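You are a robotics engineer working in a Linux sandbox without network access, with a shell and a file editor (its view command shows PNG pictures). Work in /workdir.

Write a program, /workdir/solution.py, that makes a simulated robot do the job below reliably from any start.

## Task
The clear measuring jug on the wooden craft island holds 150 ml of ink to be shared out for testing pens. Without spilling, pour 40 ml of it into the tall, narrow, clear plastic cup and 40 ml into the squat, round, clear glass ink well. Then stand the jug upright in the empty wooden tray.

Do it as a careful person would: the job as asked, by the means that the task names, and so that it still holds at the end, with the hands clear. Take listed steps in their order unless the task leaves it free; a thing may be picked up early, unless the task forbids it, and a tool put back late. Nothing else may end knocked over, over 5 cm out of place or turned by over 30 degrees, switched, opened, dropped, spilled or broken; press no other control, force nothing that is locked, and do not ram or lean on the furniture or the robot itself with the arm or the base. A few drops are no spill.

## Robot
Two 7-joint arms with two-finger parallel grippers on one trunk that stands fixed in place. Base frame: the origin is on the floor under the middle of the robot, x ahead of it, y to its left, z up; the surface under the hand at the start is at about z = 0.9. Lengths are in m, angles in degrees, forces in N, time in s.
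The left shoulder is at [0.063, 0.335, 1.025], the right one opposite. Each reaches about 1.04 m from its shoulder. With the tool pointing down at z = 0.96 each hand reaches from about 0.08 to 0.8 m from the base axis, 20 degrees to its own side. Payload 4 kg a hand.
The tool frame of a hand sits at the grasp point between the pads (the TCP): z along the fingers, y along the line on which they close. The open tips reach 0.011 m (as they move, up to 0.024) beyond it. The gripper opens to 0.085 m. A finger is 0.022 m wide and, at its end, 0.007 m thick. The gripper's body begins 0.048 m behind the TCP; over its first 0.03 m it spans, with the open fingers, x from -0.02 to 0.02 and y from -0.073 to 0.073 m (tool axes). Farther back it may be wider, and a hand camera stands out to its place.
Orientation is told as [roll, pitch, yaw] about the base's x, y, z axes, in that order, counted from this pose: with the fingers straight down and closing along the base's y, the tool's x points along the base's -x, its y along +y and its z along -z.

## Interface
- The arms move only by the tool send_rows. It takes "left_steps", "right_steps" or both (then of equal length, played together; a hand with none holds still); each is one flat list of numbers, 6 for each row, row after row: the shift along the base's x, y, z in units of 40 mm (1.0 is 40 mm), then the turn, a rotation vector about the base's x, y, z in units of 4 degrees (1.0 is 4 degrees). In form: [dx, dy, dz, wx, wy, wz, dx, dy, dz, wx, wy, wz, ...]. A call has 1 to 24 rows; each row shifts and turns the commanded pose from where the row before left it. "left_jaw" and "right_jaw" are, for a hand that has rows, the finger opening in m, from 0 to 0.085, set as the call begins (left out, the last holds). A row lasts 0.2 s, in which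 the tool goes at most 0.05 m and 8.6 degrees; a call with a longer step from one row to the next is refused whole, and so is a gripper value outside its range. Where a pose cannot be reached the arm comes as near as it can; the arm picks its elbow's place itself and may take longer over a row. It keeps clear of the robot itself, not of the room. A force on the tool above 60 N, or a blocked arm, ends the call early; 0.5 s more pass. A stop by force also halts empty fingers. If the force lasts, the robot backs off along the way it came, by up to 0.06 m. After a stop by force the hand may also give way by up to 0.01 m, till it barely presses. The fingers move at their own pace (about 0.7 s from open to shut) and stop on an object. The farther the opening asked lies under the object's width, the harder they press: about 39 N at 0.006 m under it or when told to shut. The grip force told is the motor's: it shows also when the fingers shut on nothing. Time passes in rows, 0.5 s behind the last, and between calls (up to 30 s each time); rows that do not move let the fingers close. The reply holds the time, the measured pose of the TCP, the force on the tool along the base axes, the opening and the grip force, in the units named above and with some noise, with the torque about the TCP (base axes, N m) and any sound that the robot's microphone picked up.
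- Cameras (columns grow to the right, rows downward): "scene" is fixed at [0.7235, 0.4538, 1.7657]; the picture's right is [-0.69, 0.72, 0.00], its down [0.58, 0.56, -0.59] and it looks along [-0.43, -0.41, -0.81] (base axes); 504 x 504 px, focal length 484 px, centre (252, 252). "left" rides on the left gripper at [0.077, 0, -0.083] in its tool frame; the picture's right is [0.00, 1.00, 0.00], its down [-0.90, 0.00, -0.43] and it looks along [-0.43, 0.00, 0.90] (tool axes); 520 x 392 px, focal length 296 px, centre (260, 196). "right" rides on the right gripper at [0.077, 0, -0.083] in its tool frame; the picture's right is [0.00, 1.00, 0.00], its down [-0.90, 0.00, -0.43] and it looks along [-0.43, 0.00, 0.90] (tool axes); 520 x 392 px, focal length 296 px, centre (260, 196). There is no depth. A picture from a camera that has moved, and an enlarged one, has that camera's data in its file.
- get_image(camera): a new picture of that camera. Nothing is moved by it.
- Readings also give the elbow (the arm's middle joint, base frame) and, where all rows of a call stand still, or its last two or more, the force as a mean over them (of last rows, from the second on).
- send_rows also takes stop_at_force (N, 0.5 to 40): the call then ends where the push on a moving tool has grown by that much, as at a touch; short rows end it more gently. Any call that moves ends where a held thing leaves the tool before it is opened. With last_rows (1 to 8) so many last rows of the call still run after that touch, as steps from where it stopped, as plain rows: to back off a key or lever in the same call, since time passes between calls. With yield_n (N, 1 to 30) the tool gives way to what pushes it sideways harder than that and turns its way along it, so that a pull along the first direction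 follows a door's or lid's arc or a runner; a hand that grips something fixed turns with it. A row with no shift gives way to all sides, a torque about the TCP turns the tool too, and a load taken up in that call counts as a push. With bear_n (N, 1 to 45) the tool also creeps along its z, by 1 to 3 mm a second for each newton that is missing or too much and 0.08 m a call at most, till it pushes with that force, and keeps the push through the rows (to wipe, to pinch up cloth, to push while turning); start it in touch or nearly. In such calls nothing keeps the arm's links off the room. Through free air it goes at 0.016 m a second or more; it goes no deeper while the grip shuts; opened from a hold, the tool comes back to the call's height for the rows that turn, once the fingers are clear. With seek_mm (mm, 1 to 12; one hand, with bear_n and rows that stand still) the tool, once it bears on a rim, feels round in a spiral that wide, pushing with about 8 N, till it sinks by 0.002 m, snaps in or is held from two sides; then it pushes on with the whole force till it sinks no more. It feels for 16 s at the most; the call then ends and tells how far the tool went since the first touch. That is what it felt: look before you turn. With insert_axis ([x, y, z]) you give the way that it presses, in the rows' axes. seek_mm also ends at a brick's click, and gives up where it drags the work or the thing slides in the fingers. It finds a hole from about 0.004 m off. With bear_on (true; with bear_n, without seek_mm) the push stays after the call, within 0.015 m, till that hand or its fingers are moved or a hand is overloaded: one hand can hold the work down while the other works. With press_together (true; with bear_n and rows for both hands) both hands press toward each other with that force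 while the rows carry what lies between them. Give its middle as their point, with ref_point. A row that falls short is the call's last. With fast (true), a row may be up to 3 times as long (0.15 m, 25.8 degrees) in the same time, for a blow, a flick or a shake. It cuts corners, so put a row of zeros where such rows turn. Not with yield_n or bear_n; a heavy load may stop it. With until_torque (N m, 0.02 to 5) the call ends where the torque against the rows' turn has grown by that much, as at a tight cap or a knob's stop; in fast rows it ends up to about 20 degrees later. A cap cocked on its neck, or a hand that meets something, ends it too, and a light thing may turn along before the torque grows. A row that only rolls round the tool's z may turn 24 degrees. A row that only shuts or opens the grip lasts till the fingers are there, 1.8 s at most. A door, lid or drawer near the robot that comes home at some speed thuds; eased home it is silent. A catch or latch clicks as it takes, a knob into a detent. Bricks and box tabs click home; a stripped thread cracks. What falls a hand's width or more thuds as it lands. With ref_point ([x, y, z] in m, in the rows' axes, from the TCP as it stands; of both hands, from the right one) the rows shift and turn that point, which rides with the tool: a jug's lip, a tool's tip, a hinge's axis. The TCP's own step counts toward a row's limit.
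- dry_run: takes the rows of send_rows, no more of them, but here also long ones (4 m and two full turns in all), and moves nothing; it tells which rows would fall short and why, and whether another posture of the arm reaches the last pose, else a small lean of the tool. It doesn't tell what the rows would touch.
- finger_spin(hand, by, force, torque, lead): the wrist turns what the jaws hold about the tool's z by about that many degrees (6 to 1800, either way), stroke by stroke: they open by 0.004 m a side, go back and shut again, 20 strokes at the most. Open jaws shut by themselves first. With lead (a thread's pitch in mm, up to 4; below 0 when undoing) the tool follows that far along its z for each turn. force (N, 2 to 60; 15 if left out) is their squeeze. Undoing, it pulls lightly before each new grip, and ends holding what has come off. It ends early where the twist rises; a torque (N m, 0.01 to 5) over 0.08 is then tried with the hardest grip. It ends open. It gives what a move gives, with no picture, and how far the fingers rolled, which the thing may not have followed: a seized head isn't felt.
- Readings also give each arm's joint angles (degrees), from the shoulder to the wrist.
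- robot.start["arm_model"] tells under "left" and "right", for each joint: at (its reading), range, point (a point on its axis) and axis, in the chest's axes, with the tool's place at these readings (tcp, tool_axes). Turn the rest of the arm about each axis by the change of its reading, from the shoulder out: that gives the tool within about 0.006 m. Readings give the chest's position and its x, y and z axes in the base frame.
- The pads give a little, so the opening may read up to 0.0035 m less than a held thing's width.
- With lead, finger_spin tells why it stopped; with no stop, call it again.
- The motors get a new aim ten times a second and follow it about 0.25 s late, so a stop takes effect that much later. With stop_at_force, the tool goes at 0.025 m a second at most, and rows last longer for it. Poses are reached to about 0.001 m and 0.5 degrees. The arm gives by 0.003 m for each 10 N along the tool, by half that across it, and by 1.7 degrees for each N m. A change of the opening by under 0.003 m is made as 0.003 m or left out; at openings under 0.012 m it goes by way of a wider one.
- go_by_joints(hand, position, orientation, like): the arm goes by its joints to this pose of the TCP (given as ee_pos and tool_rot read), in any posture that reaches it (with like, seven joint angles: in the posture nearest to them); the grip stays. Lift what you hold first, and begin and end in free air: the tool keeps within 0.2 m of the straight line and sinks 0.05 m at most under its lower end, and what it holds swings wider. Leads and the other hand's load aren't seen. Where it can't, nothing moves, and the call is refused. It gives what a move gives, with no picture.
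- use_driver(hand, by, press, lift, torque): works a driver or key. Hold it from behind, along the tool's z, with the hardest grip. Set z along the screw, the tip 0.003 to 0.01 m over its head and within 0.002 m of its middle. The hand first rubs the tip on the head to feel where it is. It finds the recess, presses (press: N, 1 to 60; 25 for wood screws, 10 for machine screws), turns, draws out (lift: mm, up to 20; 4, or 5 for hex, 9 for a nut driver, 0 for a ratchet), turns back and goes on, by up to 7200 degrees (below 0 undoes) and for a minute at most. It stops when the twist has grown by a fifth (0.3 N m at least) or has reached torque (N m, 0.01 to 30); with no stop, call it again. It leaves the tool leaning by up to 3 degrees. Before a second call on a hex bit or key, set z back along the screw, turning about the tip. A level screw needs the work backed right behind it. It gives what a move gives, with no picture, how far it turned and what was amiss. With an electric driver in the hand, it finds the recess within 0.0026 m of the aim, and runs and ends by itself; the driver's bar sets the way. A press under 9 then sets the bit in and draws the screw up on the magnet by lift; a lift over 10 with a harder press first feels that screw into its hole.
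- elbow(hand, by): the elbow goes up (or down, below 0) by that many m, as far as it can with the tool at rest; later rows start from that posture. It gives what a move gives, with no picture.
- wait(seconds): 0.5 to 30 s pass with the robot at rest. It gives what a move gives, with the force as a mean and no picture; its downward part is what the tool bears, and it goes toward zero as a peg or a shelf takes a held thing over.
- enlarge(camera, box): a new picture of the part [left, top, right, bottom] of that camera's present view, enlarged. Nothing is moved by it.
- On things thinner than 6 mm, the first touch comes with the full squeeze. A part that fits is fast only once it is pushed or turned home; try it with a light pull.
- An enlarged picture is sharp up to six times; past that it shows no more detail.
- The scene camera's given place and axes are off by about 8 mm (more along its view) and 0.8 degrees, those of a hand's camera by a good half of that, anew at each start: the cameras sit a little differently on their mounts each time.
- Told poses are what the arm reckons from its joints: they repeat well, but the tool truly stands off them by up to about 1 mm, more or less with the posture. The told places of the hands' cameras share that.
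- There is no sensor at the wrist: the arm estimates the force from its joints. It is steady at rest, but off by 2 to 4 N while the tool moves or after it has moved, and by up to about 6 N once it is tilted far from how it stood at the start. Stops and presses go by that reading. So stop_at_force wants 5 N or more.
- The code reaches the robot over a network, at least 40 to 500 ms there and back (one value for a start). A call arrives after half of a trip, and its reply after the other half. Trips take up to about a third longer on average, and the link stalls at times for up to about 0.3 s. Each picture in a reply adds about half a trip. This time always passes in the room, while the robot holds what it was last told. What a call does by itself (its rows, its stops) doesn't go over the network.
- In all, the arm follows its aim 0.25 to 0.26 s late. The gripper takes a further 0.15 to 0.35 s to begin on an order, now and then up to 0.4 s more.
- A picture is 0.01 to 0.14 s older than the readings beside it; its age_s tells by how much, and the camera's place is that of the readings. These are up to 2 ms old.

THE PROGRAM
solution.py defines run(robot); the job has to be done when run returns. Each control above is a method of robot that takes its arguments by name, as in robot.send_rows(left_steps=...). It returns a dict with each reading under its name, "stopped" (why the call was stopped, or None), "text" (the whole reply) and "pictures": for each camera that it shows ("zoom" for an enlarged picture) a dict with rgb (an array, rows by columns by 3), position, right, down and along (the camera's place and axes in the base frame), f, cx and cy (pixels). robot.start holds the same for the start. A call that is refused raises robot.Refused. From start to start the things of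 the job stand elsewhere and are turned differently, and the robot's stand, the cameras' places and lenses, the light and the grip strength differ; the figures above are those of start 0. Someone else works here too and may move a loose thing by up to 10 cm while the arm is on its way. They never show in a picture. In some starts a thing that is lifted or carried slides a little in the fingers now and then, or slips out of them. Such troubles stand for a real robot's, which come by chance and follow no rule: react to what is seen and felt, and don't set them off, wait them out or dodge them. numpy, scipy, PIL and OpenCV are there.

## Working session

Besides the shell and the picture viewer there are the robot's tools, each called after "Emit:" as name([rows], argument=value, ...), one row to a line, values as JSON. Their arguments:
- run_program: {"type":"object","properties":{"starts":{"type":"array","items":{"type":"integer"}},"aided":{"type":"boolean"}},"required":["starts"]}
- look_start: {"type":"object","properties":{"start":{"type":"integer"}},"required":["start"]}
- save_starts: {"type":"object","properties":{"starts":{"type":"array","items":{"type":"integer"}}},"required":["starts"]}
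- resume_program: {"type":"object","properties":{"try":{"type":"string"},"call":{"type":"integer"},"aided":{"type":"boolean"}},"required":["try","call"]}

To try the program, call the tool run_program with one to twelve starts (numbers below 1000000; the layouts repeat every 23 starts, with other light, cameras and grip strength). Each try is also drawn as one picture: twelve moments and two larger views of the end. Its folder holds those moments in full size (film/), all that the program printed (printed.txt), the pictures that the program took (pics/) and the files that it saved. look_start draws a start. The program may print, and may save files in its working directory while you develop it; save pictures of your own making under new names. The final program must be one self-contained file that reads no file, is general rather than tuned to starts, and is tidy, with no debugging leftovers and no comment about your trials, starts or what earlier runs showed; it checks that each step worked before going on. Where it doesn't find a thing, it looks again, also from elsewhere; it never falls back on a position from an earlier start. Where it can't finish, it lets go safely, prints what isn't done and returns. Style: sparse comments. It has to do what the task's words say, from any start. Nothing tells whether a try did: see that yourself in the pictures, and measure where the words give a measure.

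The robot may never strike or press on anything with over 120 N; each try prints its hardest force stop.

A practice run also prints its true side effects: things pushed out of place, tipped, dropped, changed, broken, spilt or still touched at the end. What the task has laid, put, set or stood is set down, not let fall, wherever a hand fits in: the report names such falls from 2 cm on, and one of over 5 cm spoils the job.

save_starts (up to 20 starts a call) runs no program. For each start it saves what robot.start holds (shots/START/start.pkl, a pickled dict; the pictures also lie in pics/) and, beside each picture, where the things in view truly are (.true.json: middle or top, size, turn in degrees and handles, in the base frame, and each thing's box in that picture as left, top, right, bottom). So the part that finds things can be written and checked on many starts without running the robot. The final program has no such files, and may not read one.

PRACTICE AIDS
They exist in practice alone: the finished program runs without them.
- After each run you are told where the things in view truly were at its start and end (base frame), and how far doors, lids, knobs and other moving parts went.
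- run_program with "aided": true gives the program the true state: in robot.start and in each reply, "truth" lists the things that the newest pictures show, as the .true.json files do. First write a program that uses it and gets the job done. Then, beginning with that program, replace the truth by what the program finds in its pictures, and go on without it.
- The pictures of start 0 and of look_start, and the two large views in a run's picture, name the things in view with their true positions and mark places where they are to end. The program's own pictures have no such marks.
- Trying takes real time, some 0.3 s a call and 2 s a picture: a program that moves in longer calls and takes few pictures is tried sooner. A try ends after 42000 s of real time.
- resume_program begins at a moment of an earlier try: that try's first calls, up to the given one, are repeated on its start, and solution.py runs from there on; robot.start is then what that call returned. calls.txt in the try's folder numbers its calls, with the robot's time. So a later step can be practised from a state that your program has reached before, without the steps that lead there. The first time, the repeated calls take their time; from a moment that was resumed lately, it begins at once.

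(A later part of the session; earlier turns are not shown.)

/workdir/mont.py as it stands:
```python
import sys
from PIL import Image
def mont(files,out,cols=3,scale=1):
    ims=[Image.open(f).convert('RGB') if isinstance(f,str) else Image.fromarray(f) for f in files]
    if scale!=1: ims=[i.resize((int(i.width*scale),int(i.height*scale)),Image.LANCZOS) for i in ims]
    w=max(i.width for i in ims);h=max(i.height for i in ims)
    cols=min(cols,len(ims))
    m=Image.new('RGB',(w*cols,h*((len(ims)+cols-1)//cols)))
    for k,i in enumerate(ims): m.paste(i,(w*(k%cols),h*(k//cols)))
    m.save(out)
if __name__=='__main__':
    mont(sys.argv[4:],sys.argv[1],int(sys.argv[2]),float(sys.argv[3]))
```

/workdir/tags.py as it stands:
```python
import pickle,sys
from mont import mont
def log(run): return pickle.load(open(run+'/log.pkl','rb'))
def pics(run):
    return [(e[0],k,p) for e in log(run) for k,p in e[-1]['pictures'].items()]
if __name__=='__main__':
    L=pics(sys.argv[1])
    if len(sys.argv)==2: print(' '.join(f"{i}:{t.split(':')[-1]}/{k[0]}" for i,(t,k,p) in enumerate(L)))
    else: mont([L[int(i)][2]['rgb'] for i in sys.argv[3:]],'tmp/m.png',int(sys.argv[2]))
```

Emit:
run_program(starts=[8,31,54,77,100,123,146,169], aided=true)

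```text
start 8: the program ran to its end; ended at 48 s after 32 calls; force stops 0; side effects: jug tipped; jug is still touched; picture: runs/010_start8/film.png
truly, at the start (base frame, m): measuring jug middle [0.503, 0.285, 0.972], turned 89.0 degrees; pen cup middle [0.406, 0.109, 0.942], turned 153.0 degrees; ink well middle [0.526, 0.129, 0.923], turned -138.0 degrees; finished work tray middle [0.387, -0.098, 0.917], turned 160.0 degrees; paste pump middle [0.449, -0.36, 1.044], slid to -0.0 (shut 0.0, open 0.013); swatch card middle [0.65, -0.01, 0.901], turned 0.0 degrees; ink swab middle [0.6, 0.134, 0.904], turned 90.0 degrees; paste dispenser middle [0.43, -0.36, 0.956], turned 90.0 degrees; blue paint cake middle [0.75, -0.09, 0.908], turned 0.0 degrees; paste pot middle [0.53, -0.36, 0.923], turned 0.0 degrees; yellow paint cake middle [0.75, -0.19, 0.908], turned 0.0 degrees; wrapping cloth middle [0.46, 0.57, 0.9], its own corners [[0.299, 0.391, 0.9], [0.639, 0.409, 0.9], [0.621, 0.749, 0.9], [0.281, 0.731, 0.9]], 100% lying open; art eraser middle [0.78, 0.03, 0.906], turned 70.0 degrees
truly, at the end (base frame, m): measuring jug middle [0.464, 0.205, 1.03], turned 59.0 degrees; pen cup middle [0.406, 0.109, 0.942], turned 153.0 degrees; ink well middle [0.526, 0.129, 0.923], turned -138.0 degrees; finished work tray middle [0.387, -0.098, 0.917], turned 161.0 degrees; ink swab middle [0.6, 0.134, 0.904], turned 90.0 degrees; swatch card middle [0.65, -0.01, 0.901], turned 0.0 degrees; book plate stamp middle [0.75, 0.16, 0.937], turned 90.0 degrees; paste pump middle [0.449, -0.36, 1.044], slid to -0.0 (shut 0.0, open 0.013); paste dispenser middle [0.43, -0.36, 0.956], turned 90.0 degrees; paste pot middle [0.53, -0.36, 0.923],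 turned 0.0 degrees; wrapping cloth middle [0.46, 0.57, 0.9], its own corners [[0.299, 0.391, 0.9], [0.639, 0.409, 0.9], [0.621, 0.749, 0.9], [0.281, 0.731, 0.9]], 100% lying open
truly, parts that move: paste pump slides from 0 (shut) to 13 (open) mm: -0 at the start, -0 to -0 on the way, -0 at the end
grip 0.0488 24.4
ready None 31.7 yaw 59 rel 86 view -90 real 64
{'name': 'measuring jug', 'centre': [0.464, 0.205, 1.03], 'size': [0.173, 0.12, 0.145], 'yaw': 59.0, 'tilt': 50, 'foot_top_z': [0.917, 1.143], 'handles': [[0.487, 0.245, 1.096]]}
(array([0.4076, 0.1123, 0.9941]), np.float64(71.3)) [0.406 0.109 0.9  ]
{'name': 'measuring jug', 'centre': [0.456, 0.192, 1.053], 'size': [0.173, 0.12, 0.145], 'yaw': 60.0, 'tilt': 71, 'foot_top_z': [0.948, 1.159], 'handles': [[0.465, 0.208, 1.132]]}
43.3
real 515

start 31: the program ran to its end; ended at 40 s after 20 calls; force stops 0; side effects: jug tipped; jug is still touched; picture: runs/010_start31/film.png
truly, at the start (base frame, m): measuring jug middle [0.503, 0.285, 0.972], turned 89.0 degrees; pen cup middle [0.406, 0.109, 0.942], turned 153.0 degrees; ink well middle [0.526, 0.129, 0.923], turned -138.0 degrees; finished work tray middle [0.387, -0.098, 0.917], turned 160.0 degrees; paste pump middle [0.449, -0.36, 1.044], slid to -0.0 (shut 0.0, open 0.013); paste dispenser middle [0.43, -0.36, 0.956], turned 90.0 degrees; ink swab middle [0.6, 0.134, 0.904], turned 90.0 degrees; wrapping cloth middle [0.46, 0.57, 0.9], its own corners [[0.299, 0.391, 0.9], [0.639, 0.409, 0.9], [0.621, 0.749, 0.9], [0.281, 0.731, 0.9]], 100% lying open; swatch card middle [0.65, -0.01, 0.901], turned 0.0 degrees; paste pot middle [0.53, -0.36, 0.923], turned 0.0 degrees
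truly, at the end (base frame, m): measuring jug middle [0.465, 0.208, 1.029], turned 59.0 degrees; pen cup middle [0.406, 0.109, 0.942], turned 153.0 degrees; ink well middle [0.526, 0.129, 0.923], turned -138.0 degrees; finished work tray middle [0.387, -0.098, 0.917], turned 160.0 degrees; ink swab middle [0.6, 0.134, 0.904], turned 90.0 degrees; swatch card middle [0.65, -0.01, 0.901], turned 0.0 degrees; wrapping cloth middle [0.46, 0.57, 0.9], its own corners [[0.299, 0.391, 0.9], [0.639, 0.409, 0.9], [0.621, 0.749, 0.9], [0.281, 0.731, 0.9]], 100% lying open
truly, parts that move: paste pump slides from 0 (shut) to 13 (open) mm: -0 at the start, -0 to -0 on the way, -0 at the end
grip 0.0489 36.6
ready None 30.7 yaw 59 rel 86 view -90 real 85
{'name': 'measuring jug', 'centre': [0.465, 0.208, 1.028], 'size': [0.173, 0.12, 0.145], 'yaw': 59.0, 'tilt': 52, 'foot_top_z': [0.915, 1.142], 'handles': [[0.488, 0.245, 1.096]]}
35.7
real 290

start 54: the program ran to its end; ended at 42 s after 21 calls; force stops 0; side effects: jug tipped; jug is still touched; picture: runs/010_start54/film.png
truly, at the start (base frame, m): measuring jug middle [0.503, 0.285, 0.972], turned 89.0 degrees; pen cup middle [0.406, 0.109, 0.942], turned 153.0 degrees; ink well middle [0.526, 0.129, 0.923], turned -138.0 degrees; finished work tray middle [0.387, -0.098, 0.917], turned 160.0 degrees; paste pump middle [0.449, -0.36, 1.044], slid to -0.0 (shut 0.0, open 0.013); paste dispenser middle [0.43, -0.36, 0.956], turned 90.0 degrees; swatch card middle [0.65, -0.01, 0.901], turned 0.0 degrees; ink swab middle [0.6, 0.134, 0.904], turned 90.0 degrees; wrapping cloth middle [0.46, 0.57, 0.9], its own corners [[0.299, 0.391, 0.9], [0.639, 0.409, 0.9], [0.621, 0.749, 0.9],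 [0.281, 0.731, 0.9]], 100% lying open; paste pot middle [0.53, -0.36, 0.923], turned 0.0 degrees
truly, at the end (base frame, m): measuring jug middle [0.464, 0.205, 1.03], turned 59.0 degrees; pen cup middle [0.406, 0.109, 0.942], turned 153.0 degrees; ink well middle [0.526, 0.129, 0.923], turned -138.0 degrees; finished work tray middle [0.387, -0.098, 0.917], turned 161.0 degrees; ink swab middle [0.6, 0.134, 0.904], turned 90.0 degrees; swatch card middle [0.65, -0.01, 0.901], turned 0.0 degrees; book plate stamp middle [0.75, 0.16, 0.937], turned 90.0 degrees; art eraser middle [0.78, 0.03, 0.906], turned 70.0 degrees; blue ink pad middle [0.75, 0.28, 0.907], turned 90.0 degrees; paste pump middle [0.449, -0.36, 1.044], slid to -0.0 (shut 0.0, open 0.013); paste dispenser middle [0.43, -0.36, 0.956], turned 90.0 degrees; paste pot middle [0.53, -0.36, 0.923], turned 0.0 degrees; wrapping cloth middle [0.46, 0.57, 0.9], its own corners [[0.299, 0.391, 0.9], [0.639, 0.409, 0.9], [0.621, 0.749, 0.9], [0.281, 0.731, 0.9]], 100% lying open
truly, parts that move: paste pump slides from 0 (shut) to 13 (open) mm: -0 at the start, -0 to -0 on the way, -0 at the end
grip 0.0488 35.3
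ready None 29.6 yaw 59 rel 86 view -90 real 63
{'name': 'measuring jug', 'centre': [0.463, 0.205, 1.03], 'size': [0.173, 0.12, 0.145], 'yaw': 59.0, 'tilt': 50, 'foot_top_z': [0.917, 1.143], 'handles': [[0.487, 0.245, 1.096]]}
37.9
real 418

start 77: the program ran to its end; ended at 36 s after 32 calls; force stops 0; side effects: jug tipped; jug is still touched; picture: runs/010_start77/film.png
truly, at the start (base frame, m): measuring jug middle [0.503, 0.285, 0.972], turned 89.0 degrees; pen cup middle [0.406, 0.109, 0.942], turned 153.0 degrees; ink well middle [0.526, 0.129, 0.923], turned -138.0 degrees; finished work tray middle [0.387, -0.098, 0.917], turned 160.0 degrees; paste pump middle [0.449, -0.36, 1.044], slid to -0.0 (shut 0.0, open 0.013); paste dispenser middle [0.43, -0.36, 0.956], turned 90.0 degrees; wrapping cloth middle [0.46, 0.57, 0.9], its own corners [[0.299, 0.391, 0.9], [0.639, 0.409, 0.9], [0.621, 0.749, 0.9], [0.281, 0.731, 0.9]], 100% lying open; paste pot middle [0.53, -0.36, 0.923], turned 0.0 degrees; ink swab middle [0.6, 0.134, 0.904], turned 90.0 degrees; swatch card middle [0.65, -0.01, 0.901], turned 0.0 degrees
truly, at the end (base frame, m): measuring jug middle [0.468, 0.211, 1.019], turned 59.0 degrees; pen cup middle [0.404, 0.106, 0.942], turned 153.0 degrees; ink well middle [0.526, 0.129, 0.923], turned -138.0 degrees; finished work tray middle [0.387, -0.098, 0.917], turned 160.0 degrees; ink swab middle [0.6, 0.134, 0.904], turned 90.0 degrees; swatch card middle [0.65, -0.01, 0.901], turned 0.0 degrees; book plate stamp middle [0.75, 0.16, 0.937], turned 90.0 degrees; blue ink pad middle [0.75, 0.28, 0.907], turned 90.0 degrees; paste pump middle [0.449, -0.36, 1.044], slid to -0.0 (shut 0.0, open 0.013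); paste dispenser middle [0.43, -0.36, 0.956], turned 90.0 degrees; paste pot middle [0.53, -0.36, 0.923], turned 0.0 degrees; wrapping cloth middle [0.46, 0.57, 0.9], its own corners [[0.299, 0.391, 0.9], [0.639, 0.409, 0.9], [0.621, 0.749, 0.9], [0.281, 0.731, 0.9]], 100% lying open
truly, parts that move: paste pump slides from 0 (shut) to 13 (open) mm: -0 at the start, -0 to -0 on the way, -0 at the end
grip 0.0487 40.6
ready None 27.8 yaw 59 rel 86 view -90 real 87
{'name': 'measuring jug', 'centre': [0.469, 0.212, 1.018], 'size': [0.173, 0.12, 0.145], 'yaw': 59.0, 'tilt': 54, 'foot_top_z': [0.906, 1.131], 'handles': [[0.49, 0.248, 1.088]]}
(array([0.4084, 0.1127, 0.9915]), np.float64(71.1)) [0.406 0.109 0.9  ]
{'name': 'measuring jug', 'centre': [0.461, 0.2, 1.049], 'size': [0.173, 0.12, 0.145], 'yaw': 59.0, 'tilt': 74, 'foot_top_z': [0.946, 1.153], 'handles': [[0.468, 0.213, 1.129]]}
33.6
real 373

start 100: the program ran to its end; ended at 35 s after 21 calls; force stops 0; side effects: jug tipped; jug is still touched; picture: runs/010_start100/film.png
truly, at the start (base frame, m): measuring jug middle [0.503, 0.285, 0.972], turned 89.0 degrees; pen cup middle [0.406, 0.109, 0.942], turned 153.0 degrees; ink well middle [0.526, 0.129, 0.923], turned -138.0 degrees; finished work tray middle [0.387, -0.098, 0.917], turned 160.0 degrees; swatch card middle [0.65, -0.01, 0.901], turned 0.0 degrees; ink swab middle [0.6, 0.134, 0.904], turned 90.0 degrees; paste dispenser middle [0.43, -0.36, 0.956], turned 90.0 degrees; blue paint cake middle [0.75, -0.09, 0.908], turned 0.0 degrees; wrapping cloth middle [0.46, 0.57, 0.9], its own corners [[0.299, 0.391, 0.9], [0.639, 0.409, 0.9], [0.621, 0.749, 0.9], [0.281, 0.731, 0.9]], 100% lying open; paste pot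 middle [0.53, -0.36, 0.923], turned 0.0 degrees; yellow paint cake middle [0.75, -0.19, 0.908], turned 0.0 degrees; art eraser middle [0.78, 0.03, 0.906], turned 70.0 degrees
truly, at the end (base frame, m): measuring jug middle [0.471, 0.216, 1.019], turned 52.0 degrees; pen cup middle [0.405, 0.108, 0.942], turned 153.0 degrees; ink well middle [0.526, 0.129, 0.923], turned -138.0 degrees; finished work tray middle [0.387, -0.098, 0.917], turned 160.0 degrees; ink swab middle [0.6, 0.134, 0.904], turned 90.0 degrees; swatch card middle [0.65, -0.01, 0.901], turned 0.0 degrees; blue ink pad middle [0.75, 0.28, 0.907], turned 90.0 degrees; paste pot middle [0.53, -0.36, 0.923], turned 0.0 degrees; wrapping cloth middle [0.46, 0.57, 0.9], its own corners [[0.299, 0.391, 0.9], [0.639, 0.409, 0.9], [0.621, 0.749, 0.9], [0.281, 0.731, 0.9]], 100% lying open
grip 0.0488 27.9
ready None 27.6 yaw 59 rel 86 view -90 real 61
{'name': 'measuring jug', 'centre': [0.466, 0.21, 1.025], 'size': [0.173, 0.12, 0.145], 'yaw': 59.0, 'tilt': 50, 'foot_top_z': [0.912, 1.138], 'handles': [[0.489, 0.249, 1.091]]}
33.0
real 309

start 123: the program ran to its end; ended at 42 s after 32 calls; force stops 0; side effects: jug tipped; jug is still touched; picture: runs/010_start123/film.png
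truly, at the start (base frame, m): measuring jug middle [0.503, 0.285, 0.972], turned 89.0 degrees; pen cup middle [0.406, 0.109, 0.942], turned 153.0 degrees; ink well middle [0.526, 0.129, 0.923], turned -138.0 degrees; finished work tray middle [0.387, -0.098, 0.917], turned 160.0 degrees; paste dispenser middle [0.43, -0.36, 0.956], turned 90.0 degrees; swatch card middle [0.65, -0.01, 0.901], turned 0.0 degrees; ink swab middle [0.6, 0.134, 0.904], turned 90.0 degrees; paste pot middle [0.53, -0.36, 0.923], turned 0.0 degrees
truly, at the end (base frame, m): measuring jug middle [0.566, 0.233, 1.005], turned 69.0 degrees; pen cup middle [0.406, 0.109, 0.942], turned 153.0 degrees; ink well middle [0.526, 0.129, 0.923], turned -138.0 degrees; finished work tray middle [0.387, -0.098, 0.917], turned 160.0 degrees; swatch card middle [0.65, -0.01, 0.901], turned 0.0 degrees; ink swab middle [0.6, 0.134, 0.904], turned 90.0 degrees; book plate stamp middle [0.75, 0.16, 0.937], turned 90.0 degrees; blue ink pad middle [0.75, 0.28, 0.907], turned 90.0 degrees; wrapping cloth middle [0.46, 0.57, 0.9], its own corners [[0.299, 0.391, 0.9], [0.639, 0.409, 0.9], [0.621, 0.749, 0.9], [0.281, 0.731, 0.9]], 100% lying open; origami sheet middle [0.88, 0.47, 0.9], its own corners [[0.816, 0.385, 0.9], [0.965, 0.406, 0.9], [0.944, 0.555, 0.901], [0.795, 0.534, 0.9]], 100% lying open
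grip 0.0488 32.5
ready None 33.1 yaw 69 rel 27 view -130 real 60
{'name': 'measuring jug', 'centre': [0.566, 0.233, 1.004], 'size': [0.173, 0.12, 0.145], 'yaw': 69.0, 'tilt': 50, 'foot_top_z': [0.891, 1.118], 'handles': [[0.583, 0.277, 1.071]]}
(array([0.528 , 0.133 , 0.9537]), np.float64(71.6)) [0.526 0.129 0.9  ]
{'name': 'measuring jug', 'centre': [0.561, 0.219, 1.013], 'size': [0.173, 0.12, 0.145], 'yaw': 70.0, 'tilt': 71, 'foot_top_z': [0.908, 1.119], 'handles': [[0.567, 0.237, 1.092]]}
39.5
real 351

start 146: the program ran to its end; ended at 43 s after 21 calls; force stops 0; side effects: none; picture: runs/010_start146/film.png
truly, at the start (base frame, m): measuring jug middle [0.503, 0.285, 0.972], turned 89.0 degrees; pen cup middle [0.406, 0.109, 0.942], turned 153.0 degrees; ink well middle [0.526, 0.129, 0.923], turned -138.0 degrees; finished work tray middle [0.387, -0.098, 0.917], turned 160.0 degrees; paste pump middle [0.449, -0.36, 1.044], slid to -0.0 (shut 0.0, open 0.013); paste dispenser middle [0.43, -0.36, 0.956], turned 90.0 degrees; ink swab middle [0.6, 0.134, 0.904], turned 90.0 degrees; swatch card middle [0.65, -0.01, 0.901], turned 0.0 degrees; paste pot middle [0.53, -0.36, 0.923], turned 0.0 degrees
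truly, at the end (base frame, m): measuring jug middle [0.509, 0.325, 0.972], turned 76.0 degrees; pen cup middle [0.406, 0.109, 0.942], turned 153.0 degrees; ink well middle [0.526, 0.129, 0.923], turned -138.0 degrees; finished work tray middle [0.387, -0.098, 0.917], turned 160.0 degrees; swatch card middle [0.65, -0.01, 0.901], turned 0.0 degrees; ink swab middle [0.6, 0.134, 0.904], turned 90.0 degrees; book plate stamp middle [0.75, 0.16, 0.937], turned 90.0 degrees; blue ink pad middle [0.75, 0.28, 0.907], turned 90.0 degrees; paste pump middle [0.449, -0.36, 1.044], slid to -0.0 (shut 0.0, open 0.013); paste dispenser middle [0.43, -0.36, 0.956], turned 90.0 degrees; wrapping cloth middle [0.46, 0.57, 0.9], its own corners [[0.299, 0.391, 0.9], [0.639, 0.409, 0.9], [0.621, 0.749, 0.9], [0.281, 0.731, 0.9]], 100% lying open; origami sheet middle [0.88, 0.47, 0.9], its own corners [[0.816, 0.385, 0.9], [0.965, 0.406, 0.9], [0.944, 0.555, 0.901], [0.795, 0.534, 0.9]], 100% lying open
truly, parts that move: paste pump slides from 0 (shut) to 13 (open) mm: -0 at the start, -0 to -0 on the way, -0 at the end
grip 0.0488 24.3
ready stopped in row 5 (left hand): the held thing left the tool; the commanded pose is now the measured one 32.1 yaw 69 rel 27 view -130 real 146
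{'name': 'measuring jug', 'centre': [0.509, 0.325, 0.972], 'size': [0.173, 0.12, 0.145], 'yaw': 76.0, 'tilt': 0, 'foot_top_z': [0.9, 1.045], 'handles': [[0.528, 0.403, 0.98]]}
40.3
real 186

start 169: the program ran to its end; ended at 39 s after 20 calls; force stops 0; side effects: jug tipped; jug is still touched; picture: runs/010_start169/film.png
truly, at the start (base frame, m): measuring jug middle [0.503, 0.285, 0.972], turned 89.0 degrees; pen cup middle [0.406, 0.109, 0.942], turned 153.0 degrees; ink well middle [0.526, 0.129, 0.923], turned -138.0 degrees; finished work tray middle [0.387, -0.098, 0.917], turned 160.0 degrees; paste pump middle [0.449, -0.36, 1.044], slid to -0.0 (shut 0.0, open 0.013); ink swab middle [0.6, 0.134, 0.904], turned 90.0 degrees; paste dispenser middle [0.43, -0.36, 0.956], turned 90.0 degrees; swatch card middle [0.65, -0.01, 0.901], turned 0.0 degrees; wrapping cloth middle [0.46, 0.57, 0.9], its own corners [[0.299, 0.391, 0.9], [0.639, 0.409, 0.9], [0.621, 0.749, 0.9], [0.281, 0.731, 0.9]], 100% lying open
truly, at the end (base frame, m): measuring jug middle [0.46, 0.199, 1.024], turned 59.0 degrees; pen cup middle [0.405, 0.107, 0.942], turned 153.0 degrees; ink well middle [0.526, 0.129, 0.923], turned -138.0 degrees; finished work tray middle [0.387, -0.098, 0.917], turned 161.0 degrees; ink swab middle [0.6, 0.134, 0.904], turned 90.0 degrees; swatch card middle [0.65, -0.01, 0.901], turned 0.0 degrees; blue paint cake middle [0.75, -0.09, 0.908], turned 0.0 degrees; book plate stamp middle [0.75, 0.16, 0.937], turned 90.0 degrees; art eraser middle [0.78, 0.03, 0.906], turned 70.0 degrees; paste pump middle [0.449, -0.36, 1.044], slid to -0.0 (shut 0.0, open 0.013); paste dispenser middle [0.43, -0.36, 0.956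], turned 90.0 degrees; wrapping cloth middle [0.46, 0.57, 0.9], its own corners [[0.299, 0.391, 0.9], [0.639, 0.409, 0.9], [0.621, 0.749, 0.9], [0.281, 0.731, 0.9]], 100% lying open
truly, parts that move: paste pump slides from 0 (shut) to 13 (open) mm: -0 at the start, -0 to -0 on the way, -0 at the end
grip 0.0489 32.3
ready None 29.5 yaw 59 rel 86 view -90 real 55
{'name': 'measuring jug', 'centre': [0.46, 0.199, 1.025], 'size': [0.173, 0.12, 0.145], 'yaw': 59.0, 'tilt': 50, 'foot_top_z': [0.912, 1.138], 'handles': [[0.484, 0.239, 1.091]]}
35.2
real 333
```

```bash
cd /workdir
python3 tags.py runs/010_start8; python3 tags.py runs/010_start8 4 7 9 10 11 12 14 18 23; cp tmp/m.png tmp/m1.png
python3 - <<'E'
from tags import *
L=[]
for n in(8,31,54,77,100,123,169):
    P=pics(f'runs/010_start{n}'); L+=[p['rgb'] for t,k,p in P if t.endswith('calm') and k=='zoom']
L.append([p['rgb'] for t,k,p in pics('runs/010_start123') if t.endswith('flow1')][0])
mont(L,'tmp/m2.png',4)
E
```

```text
0:start/s 1:start/r 2:start/l 3:empty0/r 4:empty0/z 5:empty0/s 6:shut/l 7:shut/r 8:ready/z 9:flow0/z 10:flow1/z 11:flow2/z 12:flow3/z 13:flow4/z 14:flow5/z 15:flow6/z 16:flow7/z 17:flow8/z 18:flow9/z 19:flow9/l 20:after0/z 21:after1/z 22:after2/z 23:calm/z 24:calm/l 25:calm/r
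```

View /workdir/tmp/m1.png

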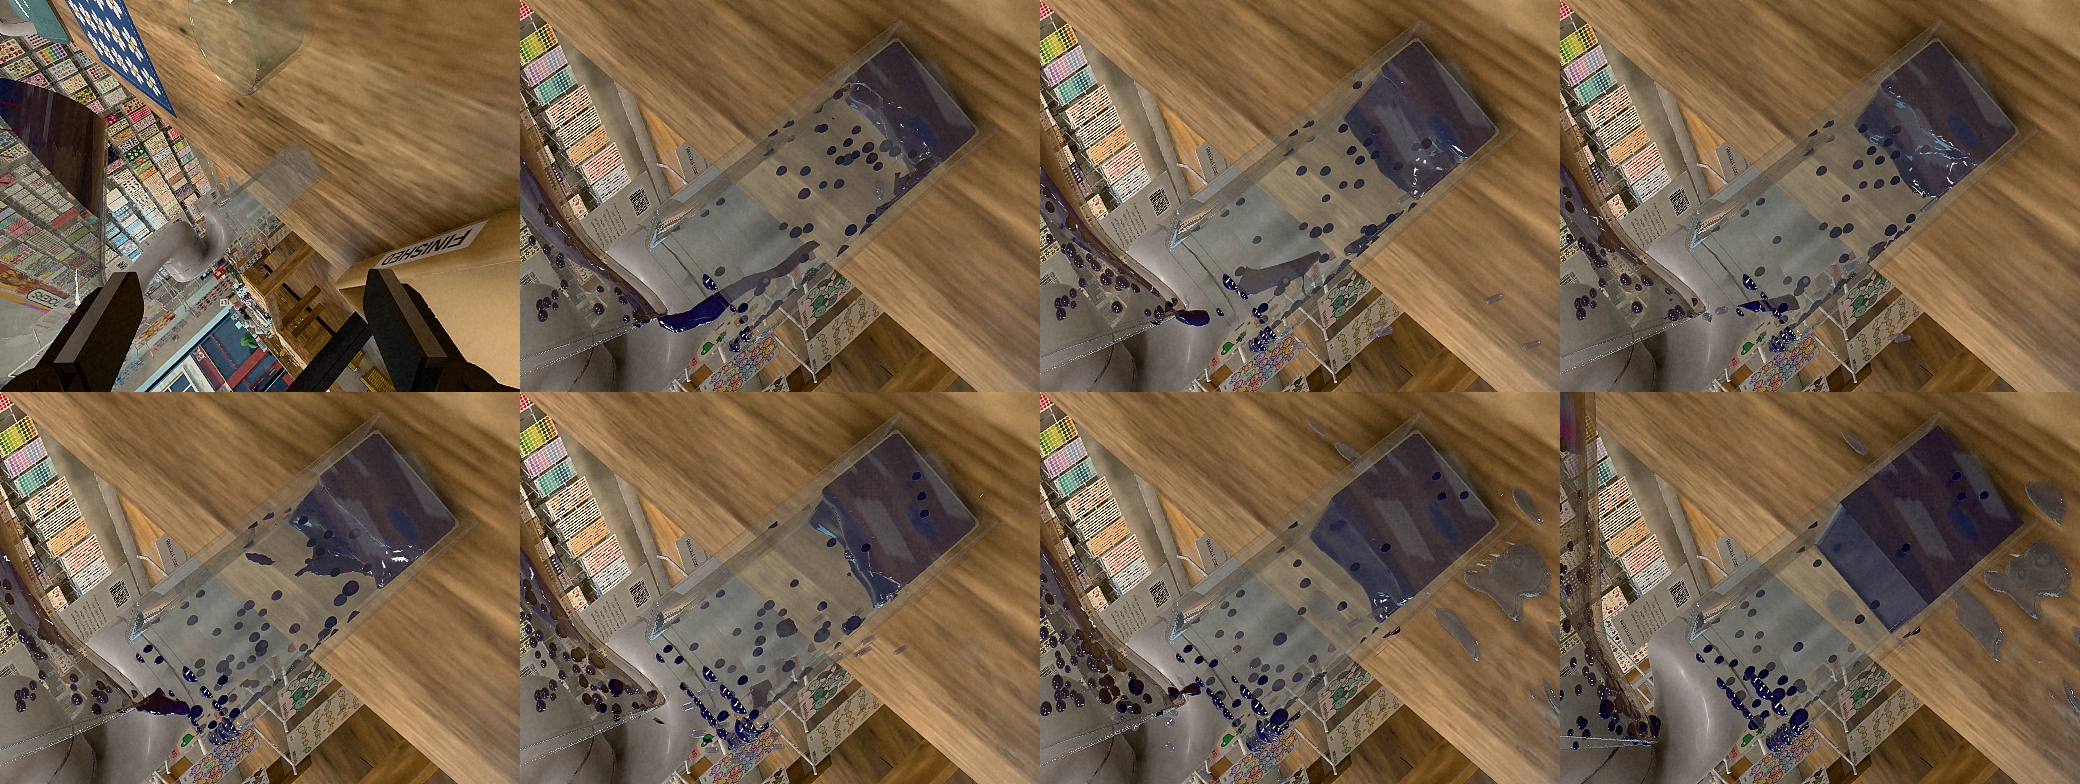

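View /workdir/tmp/m2.png

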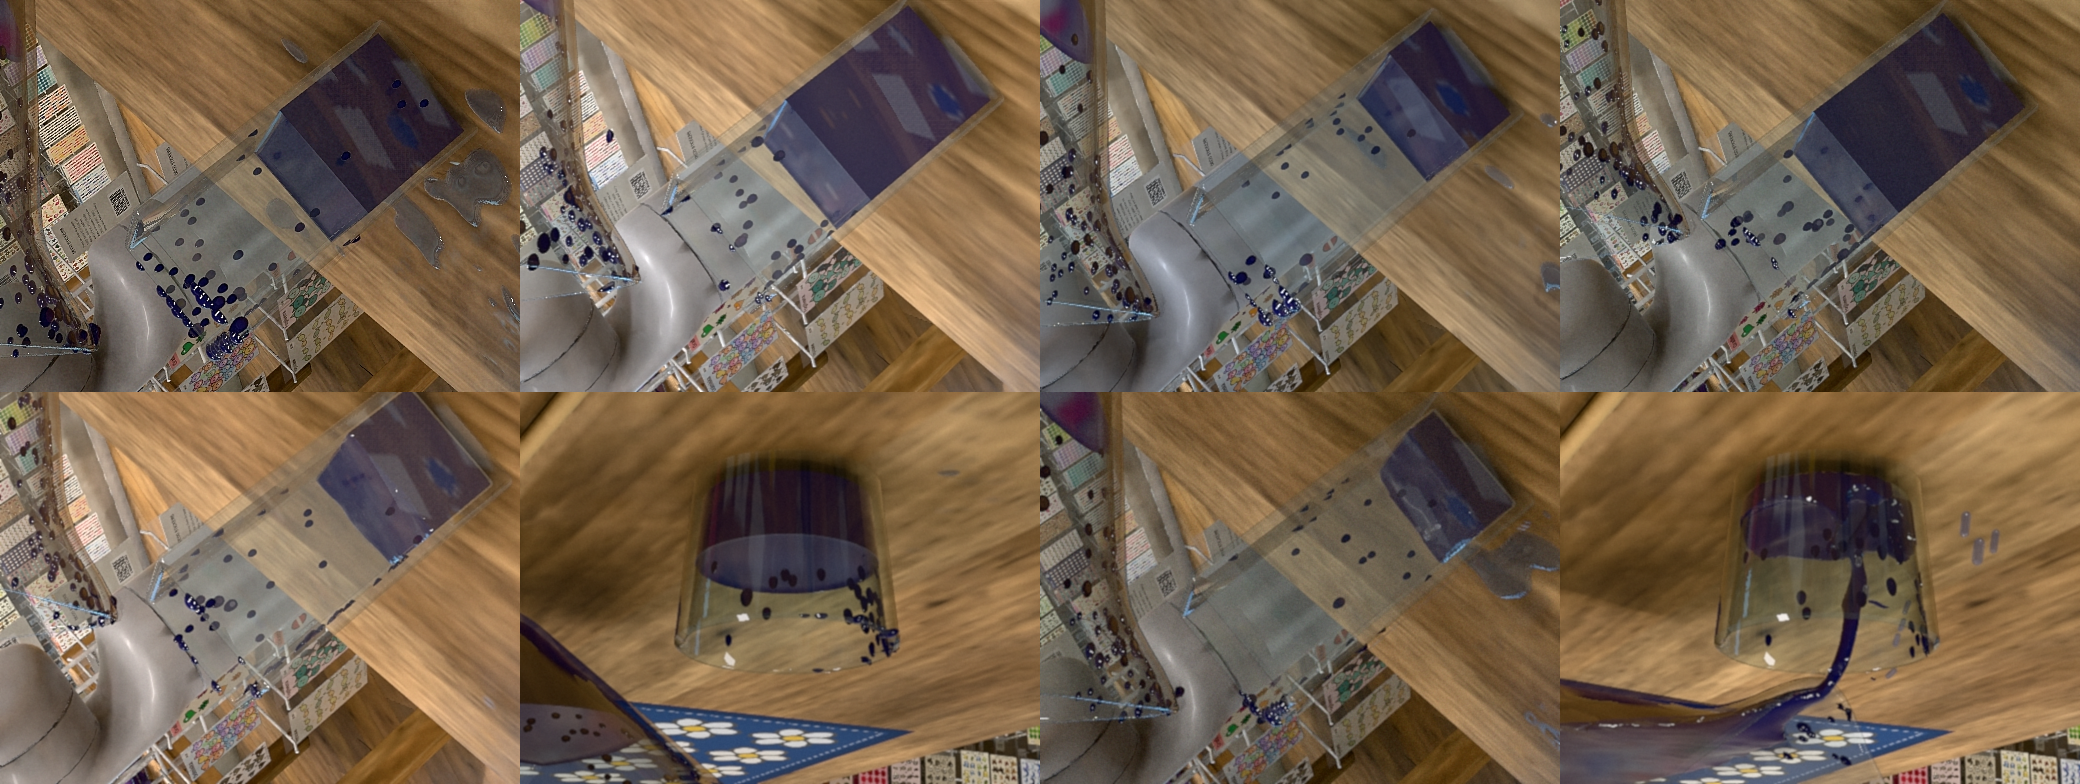

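```bash
cd /workdir && python3 - <<'E'
from tags import *
import numpy as np
for n in(31,77,100,146):
    print(n)
    for t,k,r in log(f'runs/010_start{n}'):
        j=[x for x in r.get('truth',[]) if x['name']=='measuring jug']
        if t.startswith(('send','wait')): print('  ',t,len(k.get('left_steps',[]))//6,r['time_s'],r['left_ee_pos'],r['left_grip_width'],r['left_grip_force'],r['left_ft_force'],j and (j[0]['centre'],j[0]['yaw'],j[0]['tilt']),round(r['_real']))
        if n==146 and r.get('stopped'): print(r['text'][:900])
L=[]
for n in(8,31,77,100):
    P=pics(f'runs/010_start{n}'); L+=[p['rgb'] for t,k,p in P if t.endswith(('shut','calm')) and k=='left']
mont(L[0::2]+L[1::2],'tmp/m2.png',4)
E
```

```text
31
   send_rows:empty0 6 21.8 [0.5038, 0.347, 1.0267] 0.0853 0.1 [-0.2, -0.8, 1.8] ([0.503, 0.285, 0.972], 89.0, 0) 3
   send_rows:empty0 1 23.9 [0.5041, 0.3467, 1.0268] 0.0489 36.6 [-0.6, -1.5, 1.9] ([0.503, 0.285, 0.973], 89.0, 0) 4
   send_rows:shut 16 28.4 [0.4617, 0.2031, 1.1876] 0.0484 35.6 [0.5, 1.3, -2.5] ([0.464, 0.208, 1.104], 59.0, 52) 30
   send_rows:shut 5 30.7 [0.4621, 0.203, 1.1122] 0.0484 35.7 [2.7, 0.2, -2.1] ([0.465, 0.208, 1.028], 59.0, 52) 4
   send_rows:tilt 19 35.7 [0.4624, 0.2028, 1.1129] 0.0484 35.2 [1.2, 2.2, -3.8] ([0.465, 0.208, 1.029], 59.0, 52) 180
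   wait:after2 0 38.9 [0.4625, 0.2027, 1.1129] 0.0484 35.0 [1.2, 1.8, -4.0] ([0.465, 0.208, 1.029], 59.0, 52) 5
77
   send_rows:empty0 6 20.3 [0.5039, 0.3471, 1.0264] 0.0852 0.2 [0.3, 1.6, 0.3] ([0.503, 0.285, 0.972], 89.0, 0) 3
   send_rows:empty0 1 22.2 [0.5039, 0.3466, 1.0269] 0.0487 40.6 [0.3, 1.2, 0.3] ([0.503, 0.285, 0.973], 89.0, 0) 3
   send_rows:shut 16 26.1 [0.4621, 0.2028, 1.1877] 0.0485 39.6 [2.8, 2.7, -5.9] ([0.469, 0.212, 1.101], 59.0, 54) 26
   send_rows:shut 5 27.8 [0.4623, 0.2031, 1.1052] 0.0485 39.3 [2.1, 0.2, -4.2] ([0.469, 0.213, 1.018], 59.0, 54) 16
   send_rows:tilt 10 30.4 [0.4393, 0.1653, 1.1265] 0.0485 38.3 [3.7, 2.5, 3.7] ([0.461, 0.2, 1.049], 59.0, 74) 97
   send_rows:tilt 7 33.6 [0.4625, 0.2031, 1.1054] 0.0485 38.7 [2.0, -0.6, -4.6] ([0.468, 0.211, 1.019], 59.0, 53) 95
   wait:after2 0 35.5 [0.4624, 0.2031, 1.1054] 0.0485 38.9 [2.0, -0.7, -4.6] ([0.468, 0.211, 1.019], 59.0, 53) 5
100
   send_rows:empty0 6 20.1 [0.5038, 0.3467, 1.0268] 0.0851 0.1 [0.1, -0.2, -0.4] ([0.503, 0.285, 0.972], 89.0, 0) 3
   send_rows:empty0 1 22.0 [0.5042, 0.3465, 1.0265] 0.0488 27.9 [0.2, 0.0, -0.7] ([0.503, 0.285, 0.973], 89.0, 0) 4
   send_rows:shut 16 25.9 [0.4661, 0.2074, 1.1873] 0.0488 27.7 [-1.5, -1.5, -4.0] ([0.467, 0.209, 1.105], 59.0, 50) 10
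   send_rows:shut 5 27.6 [0.465, 0.2084, 1.1069] 0.0488 27.4 [-2.0, -3.0, -3.4] ([0.466, 0.21, 1.025], 59.0, 50) 4
   send_rows:tilt 23 33.0 [0.4654, 0.2082, 1.1075] 0.0481 25.7 [-1.7, -1.9, -3.5] ([0.472, 0.217, 1.02], 52.0, 52) 199
   wait:after2 0 34.9 [0.4655, 0.2081, 1.1071] 0.0481 25.5 [-2.2, -2.2, -3.1] ([0.471, 0.216, 1.02], 52.0, 52) 23
146
   send_rows:empty0 6 25.2 [0.5041, 0.3463, 1.0268] 0.0852 0.0 [2.0, -1.2, -0.2] ([0.503, 0.285, 0.972], 89.0, 0) 3
   send_rows:empty0 1 27.5 [0.5043, 0.3464, 1.0272] 0.0488 24.3 [2.5, -1.1, -0.1] ([0.503, 0.285, 0.973], 89.0, 0) 5
   send_rows:shut 16 29.1 [0.5028, 0.3447, 1.1422] 0.0384 0.1 [-0.8, -0.2, 0.6] ([0.509, 0.325, 0.978], 80.0, 2) 16
time_s: 29.1
left_ee_pos: [0.5028, 0.3447, 1.1422]
left_tool_rot: [-2.2, 0.2, 178.3]
left_ft_force: [-0.8, -0.2, 0.6]
left_torque: [0.1, -0.08, -0.02]
left_grip_width: 0.0384
left_grip_force: 0.1
left_joint angles: [13.9, 18.0, 22.0, 68.1, -4.5, 94.6, 8.5]
left_elbow: [0.1901, 0.304, 1.424]
right_ee_pos: [0.6231, -0.0466, 1.0319]
right_tool_rot: [-0.2, -46.4, 119.3]
right_ft_force: [1.4, 2.2, -1.9]
right_torque: [0.09, 0.27, -0.02]
right_grip_width: 0.0852
right_grip_force: 0.1
right_joint angles: [0.4, 62.6, -34.9, 27.8, 164.4, -102.1, 96.5]
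right_elbow: [0.4319, -0.3339, 1.2221]
left joints allow a turn about the tool's z of: [180.0, -220.0]
chest position: [0.0, 0.0002, 1.0248]
chest axes: [[1.0, 0.0001, 0.0], [-0.0001, 1.0, 0.0001], [0.0, -0.0001, 1.0]]
stopped in row 5 (left hand): the held thing left the tool; the commanded pose is now the measured one
   send_rows:shut 11 32.1 [0.568, 0.2387, 1.0878] 0.0 18.3 [-0.1, -0.6, -1.0] ([0.509, 0.325, 0.972], 76.0, 0) 71
   send_rows:tilt 24 37.8 [0.553, 0.1978, 1.0881] 0.0 17.8 [-0.4, -2.1, -0.4] ([0.509, 0.325, 0.972], 76.0, 0) 16
   send_rows:tilt 9 40.3 [0.569, 0.2384, 1.0872] 0.0 18.2 [0.0, -0.9, -1.6] ([0.509, 0.325, 0.972], 76.0, 0) 8
   wait:after2 0 42.5 [0.5689, 0.2384, 1.0872] 0.0 18.3 [0.0, -0.8, -1.5] ([0.509, 0.325, 0.972], 76.0, 0) 4
```

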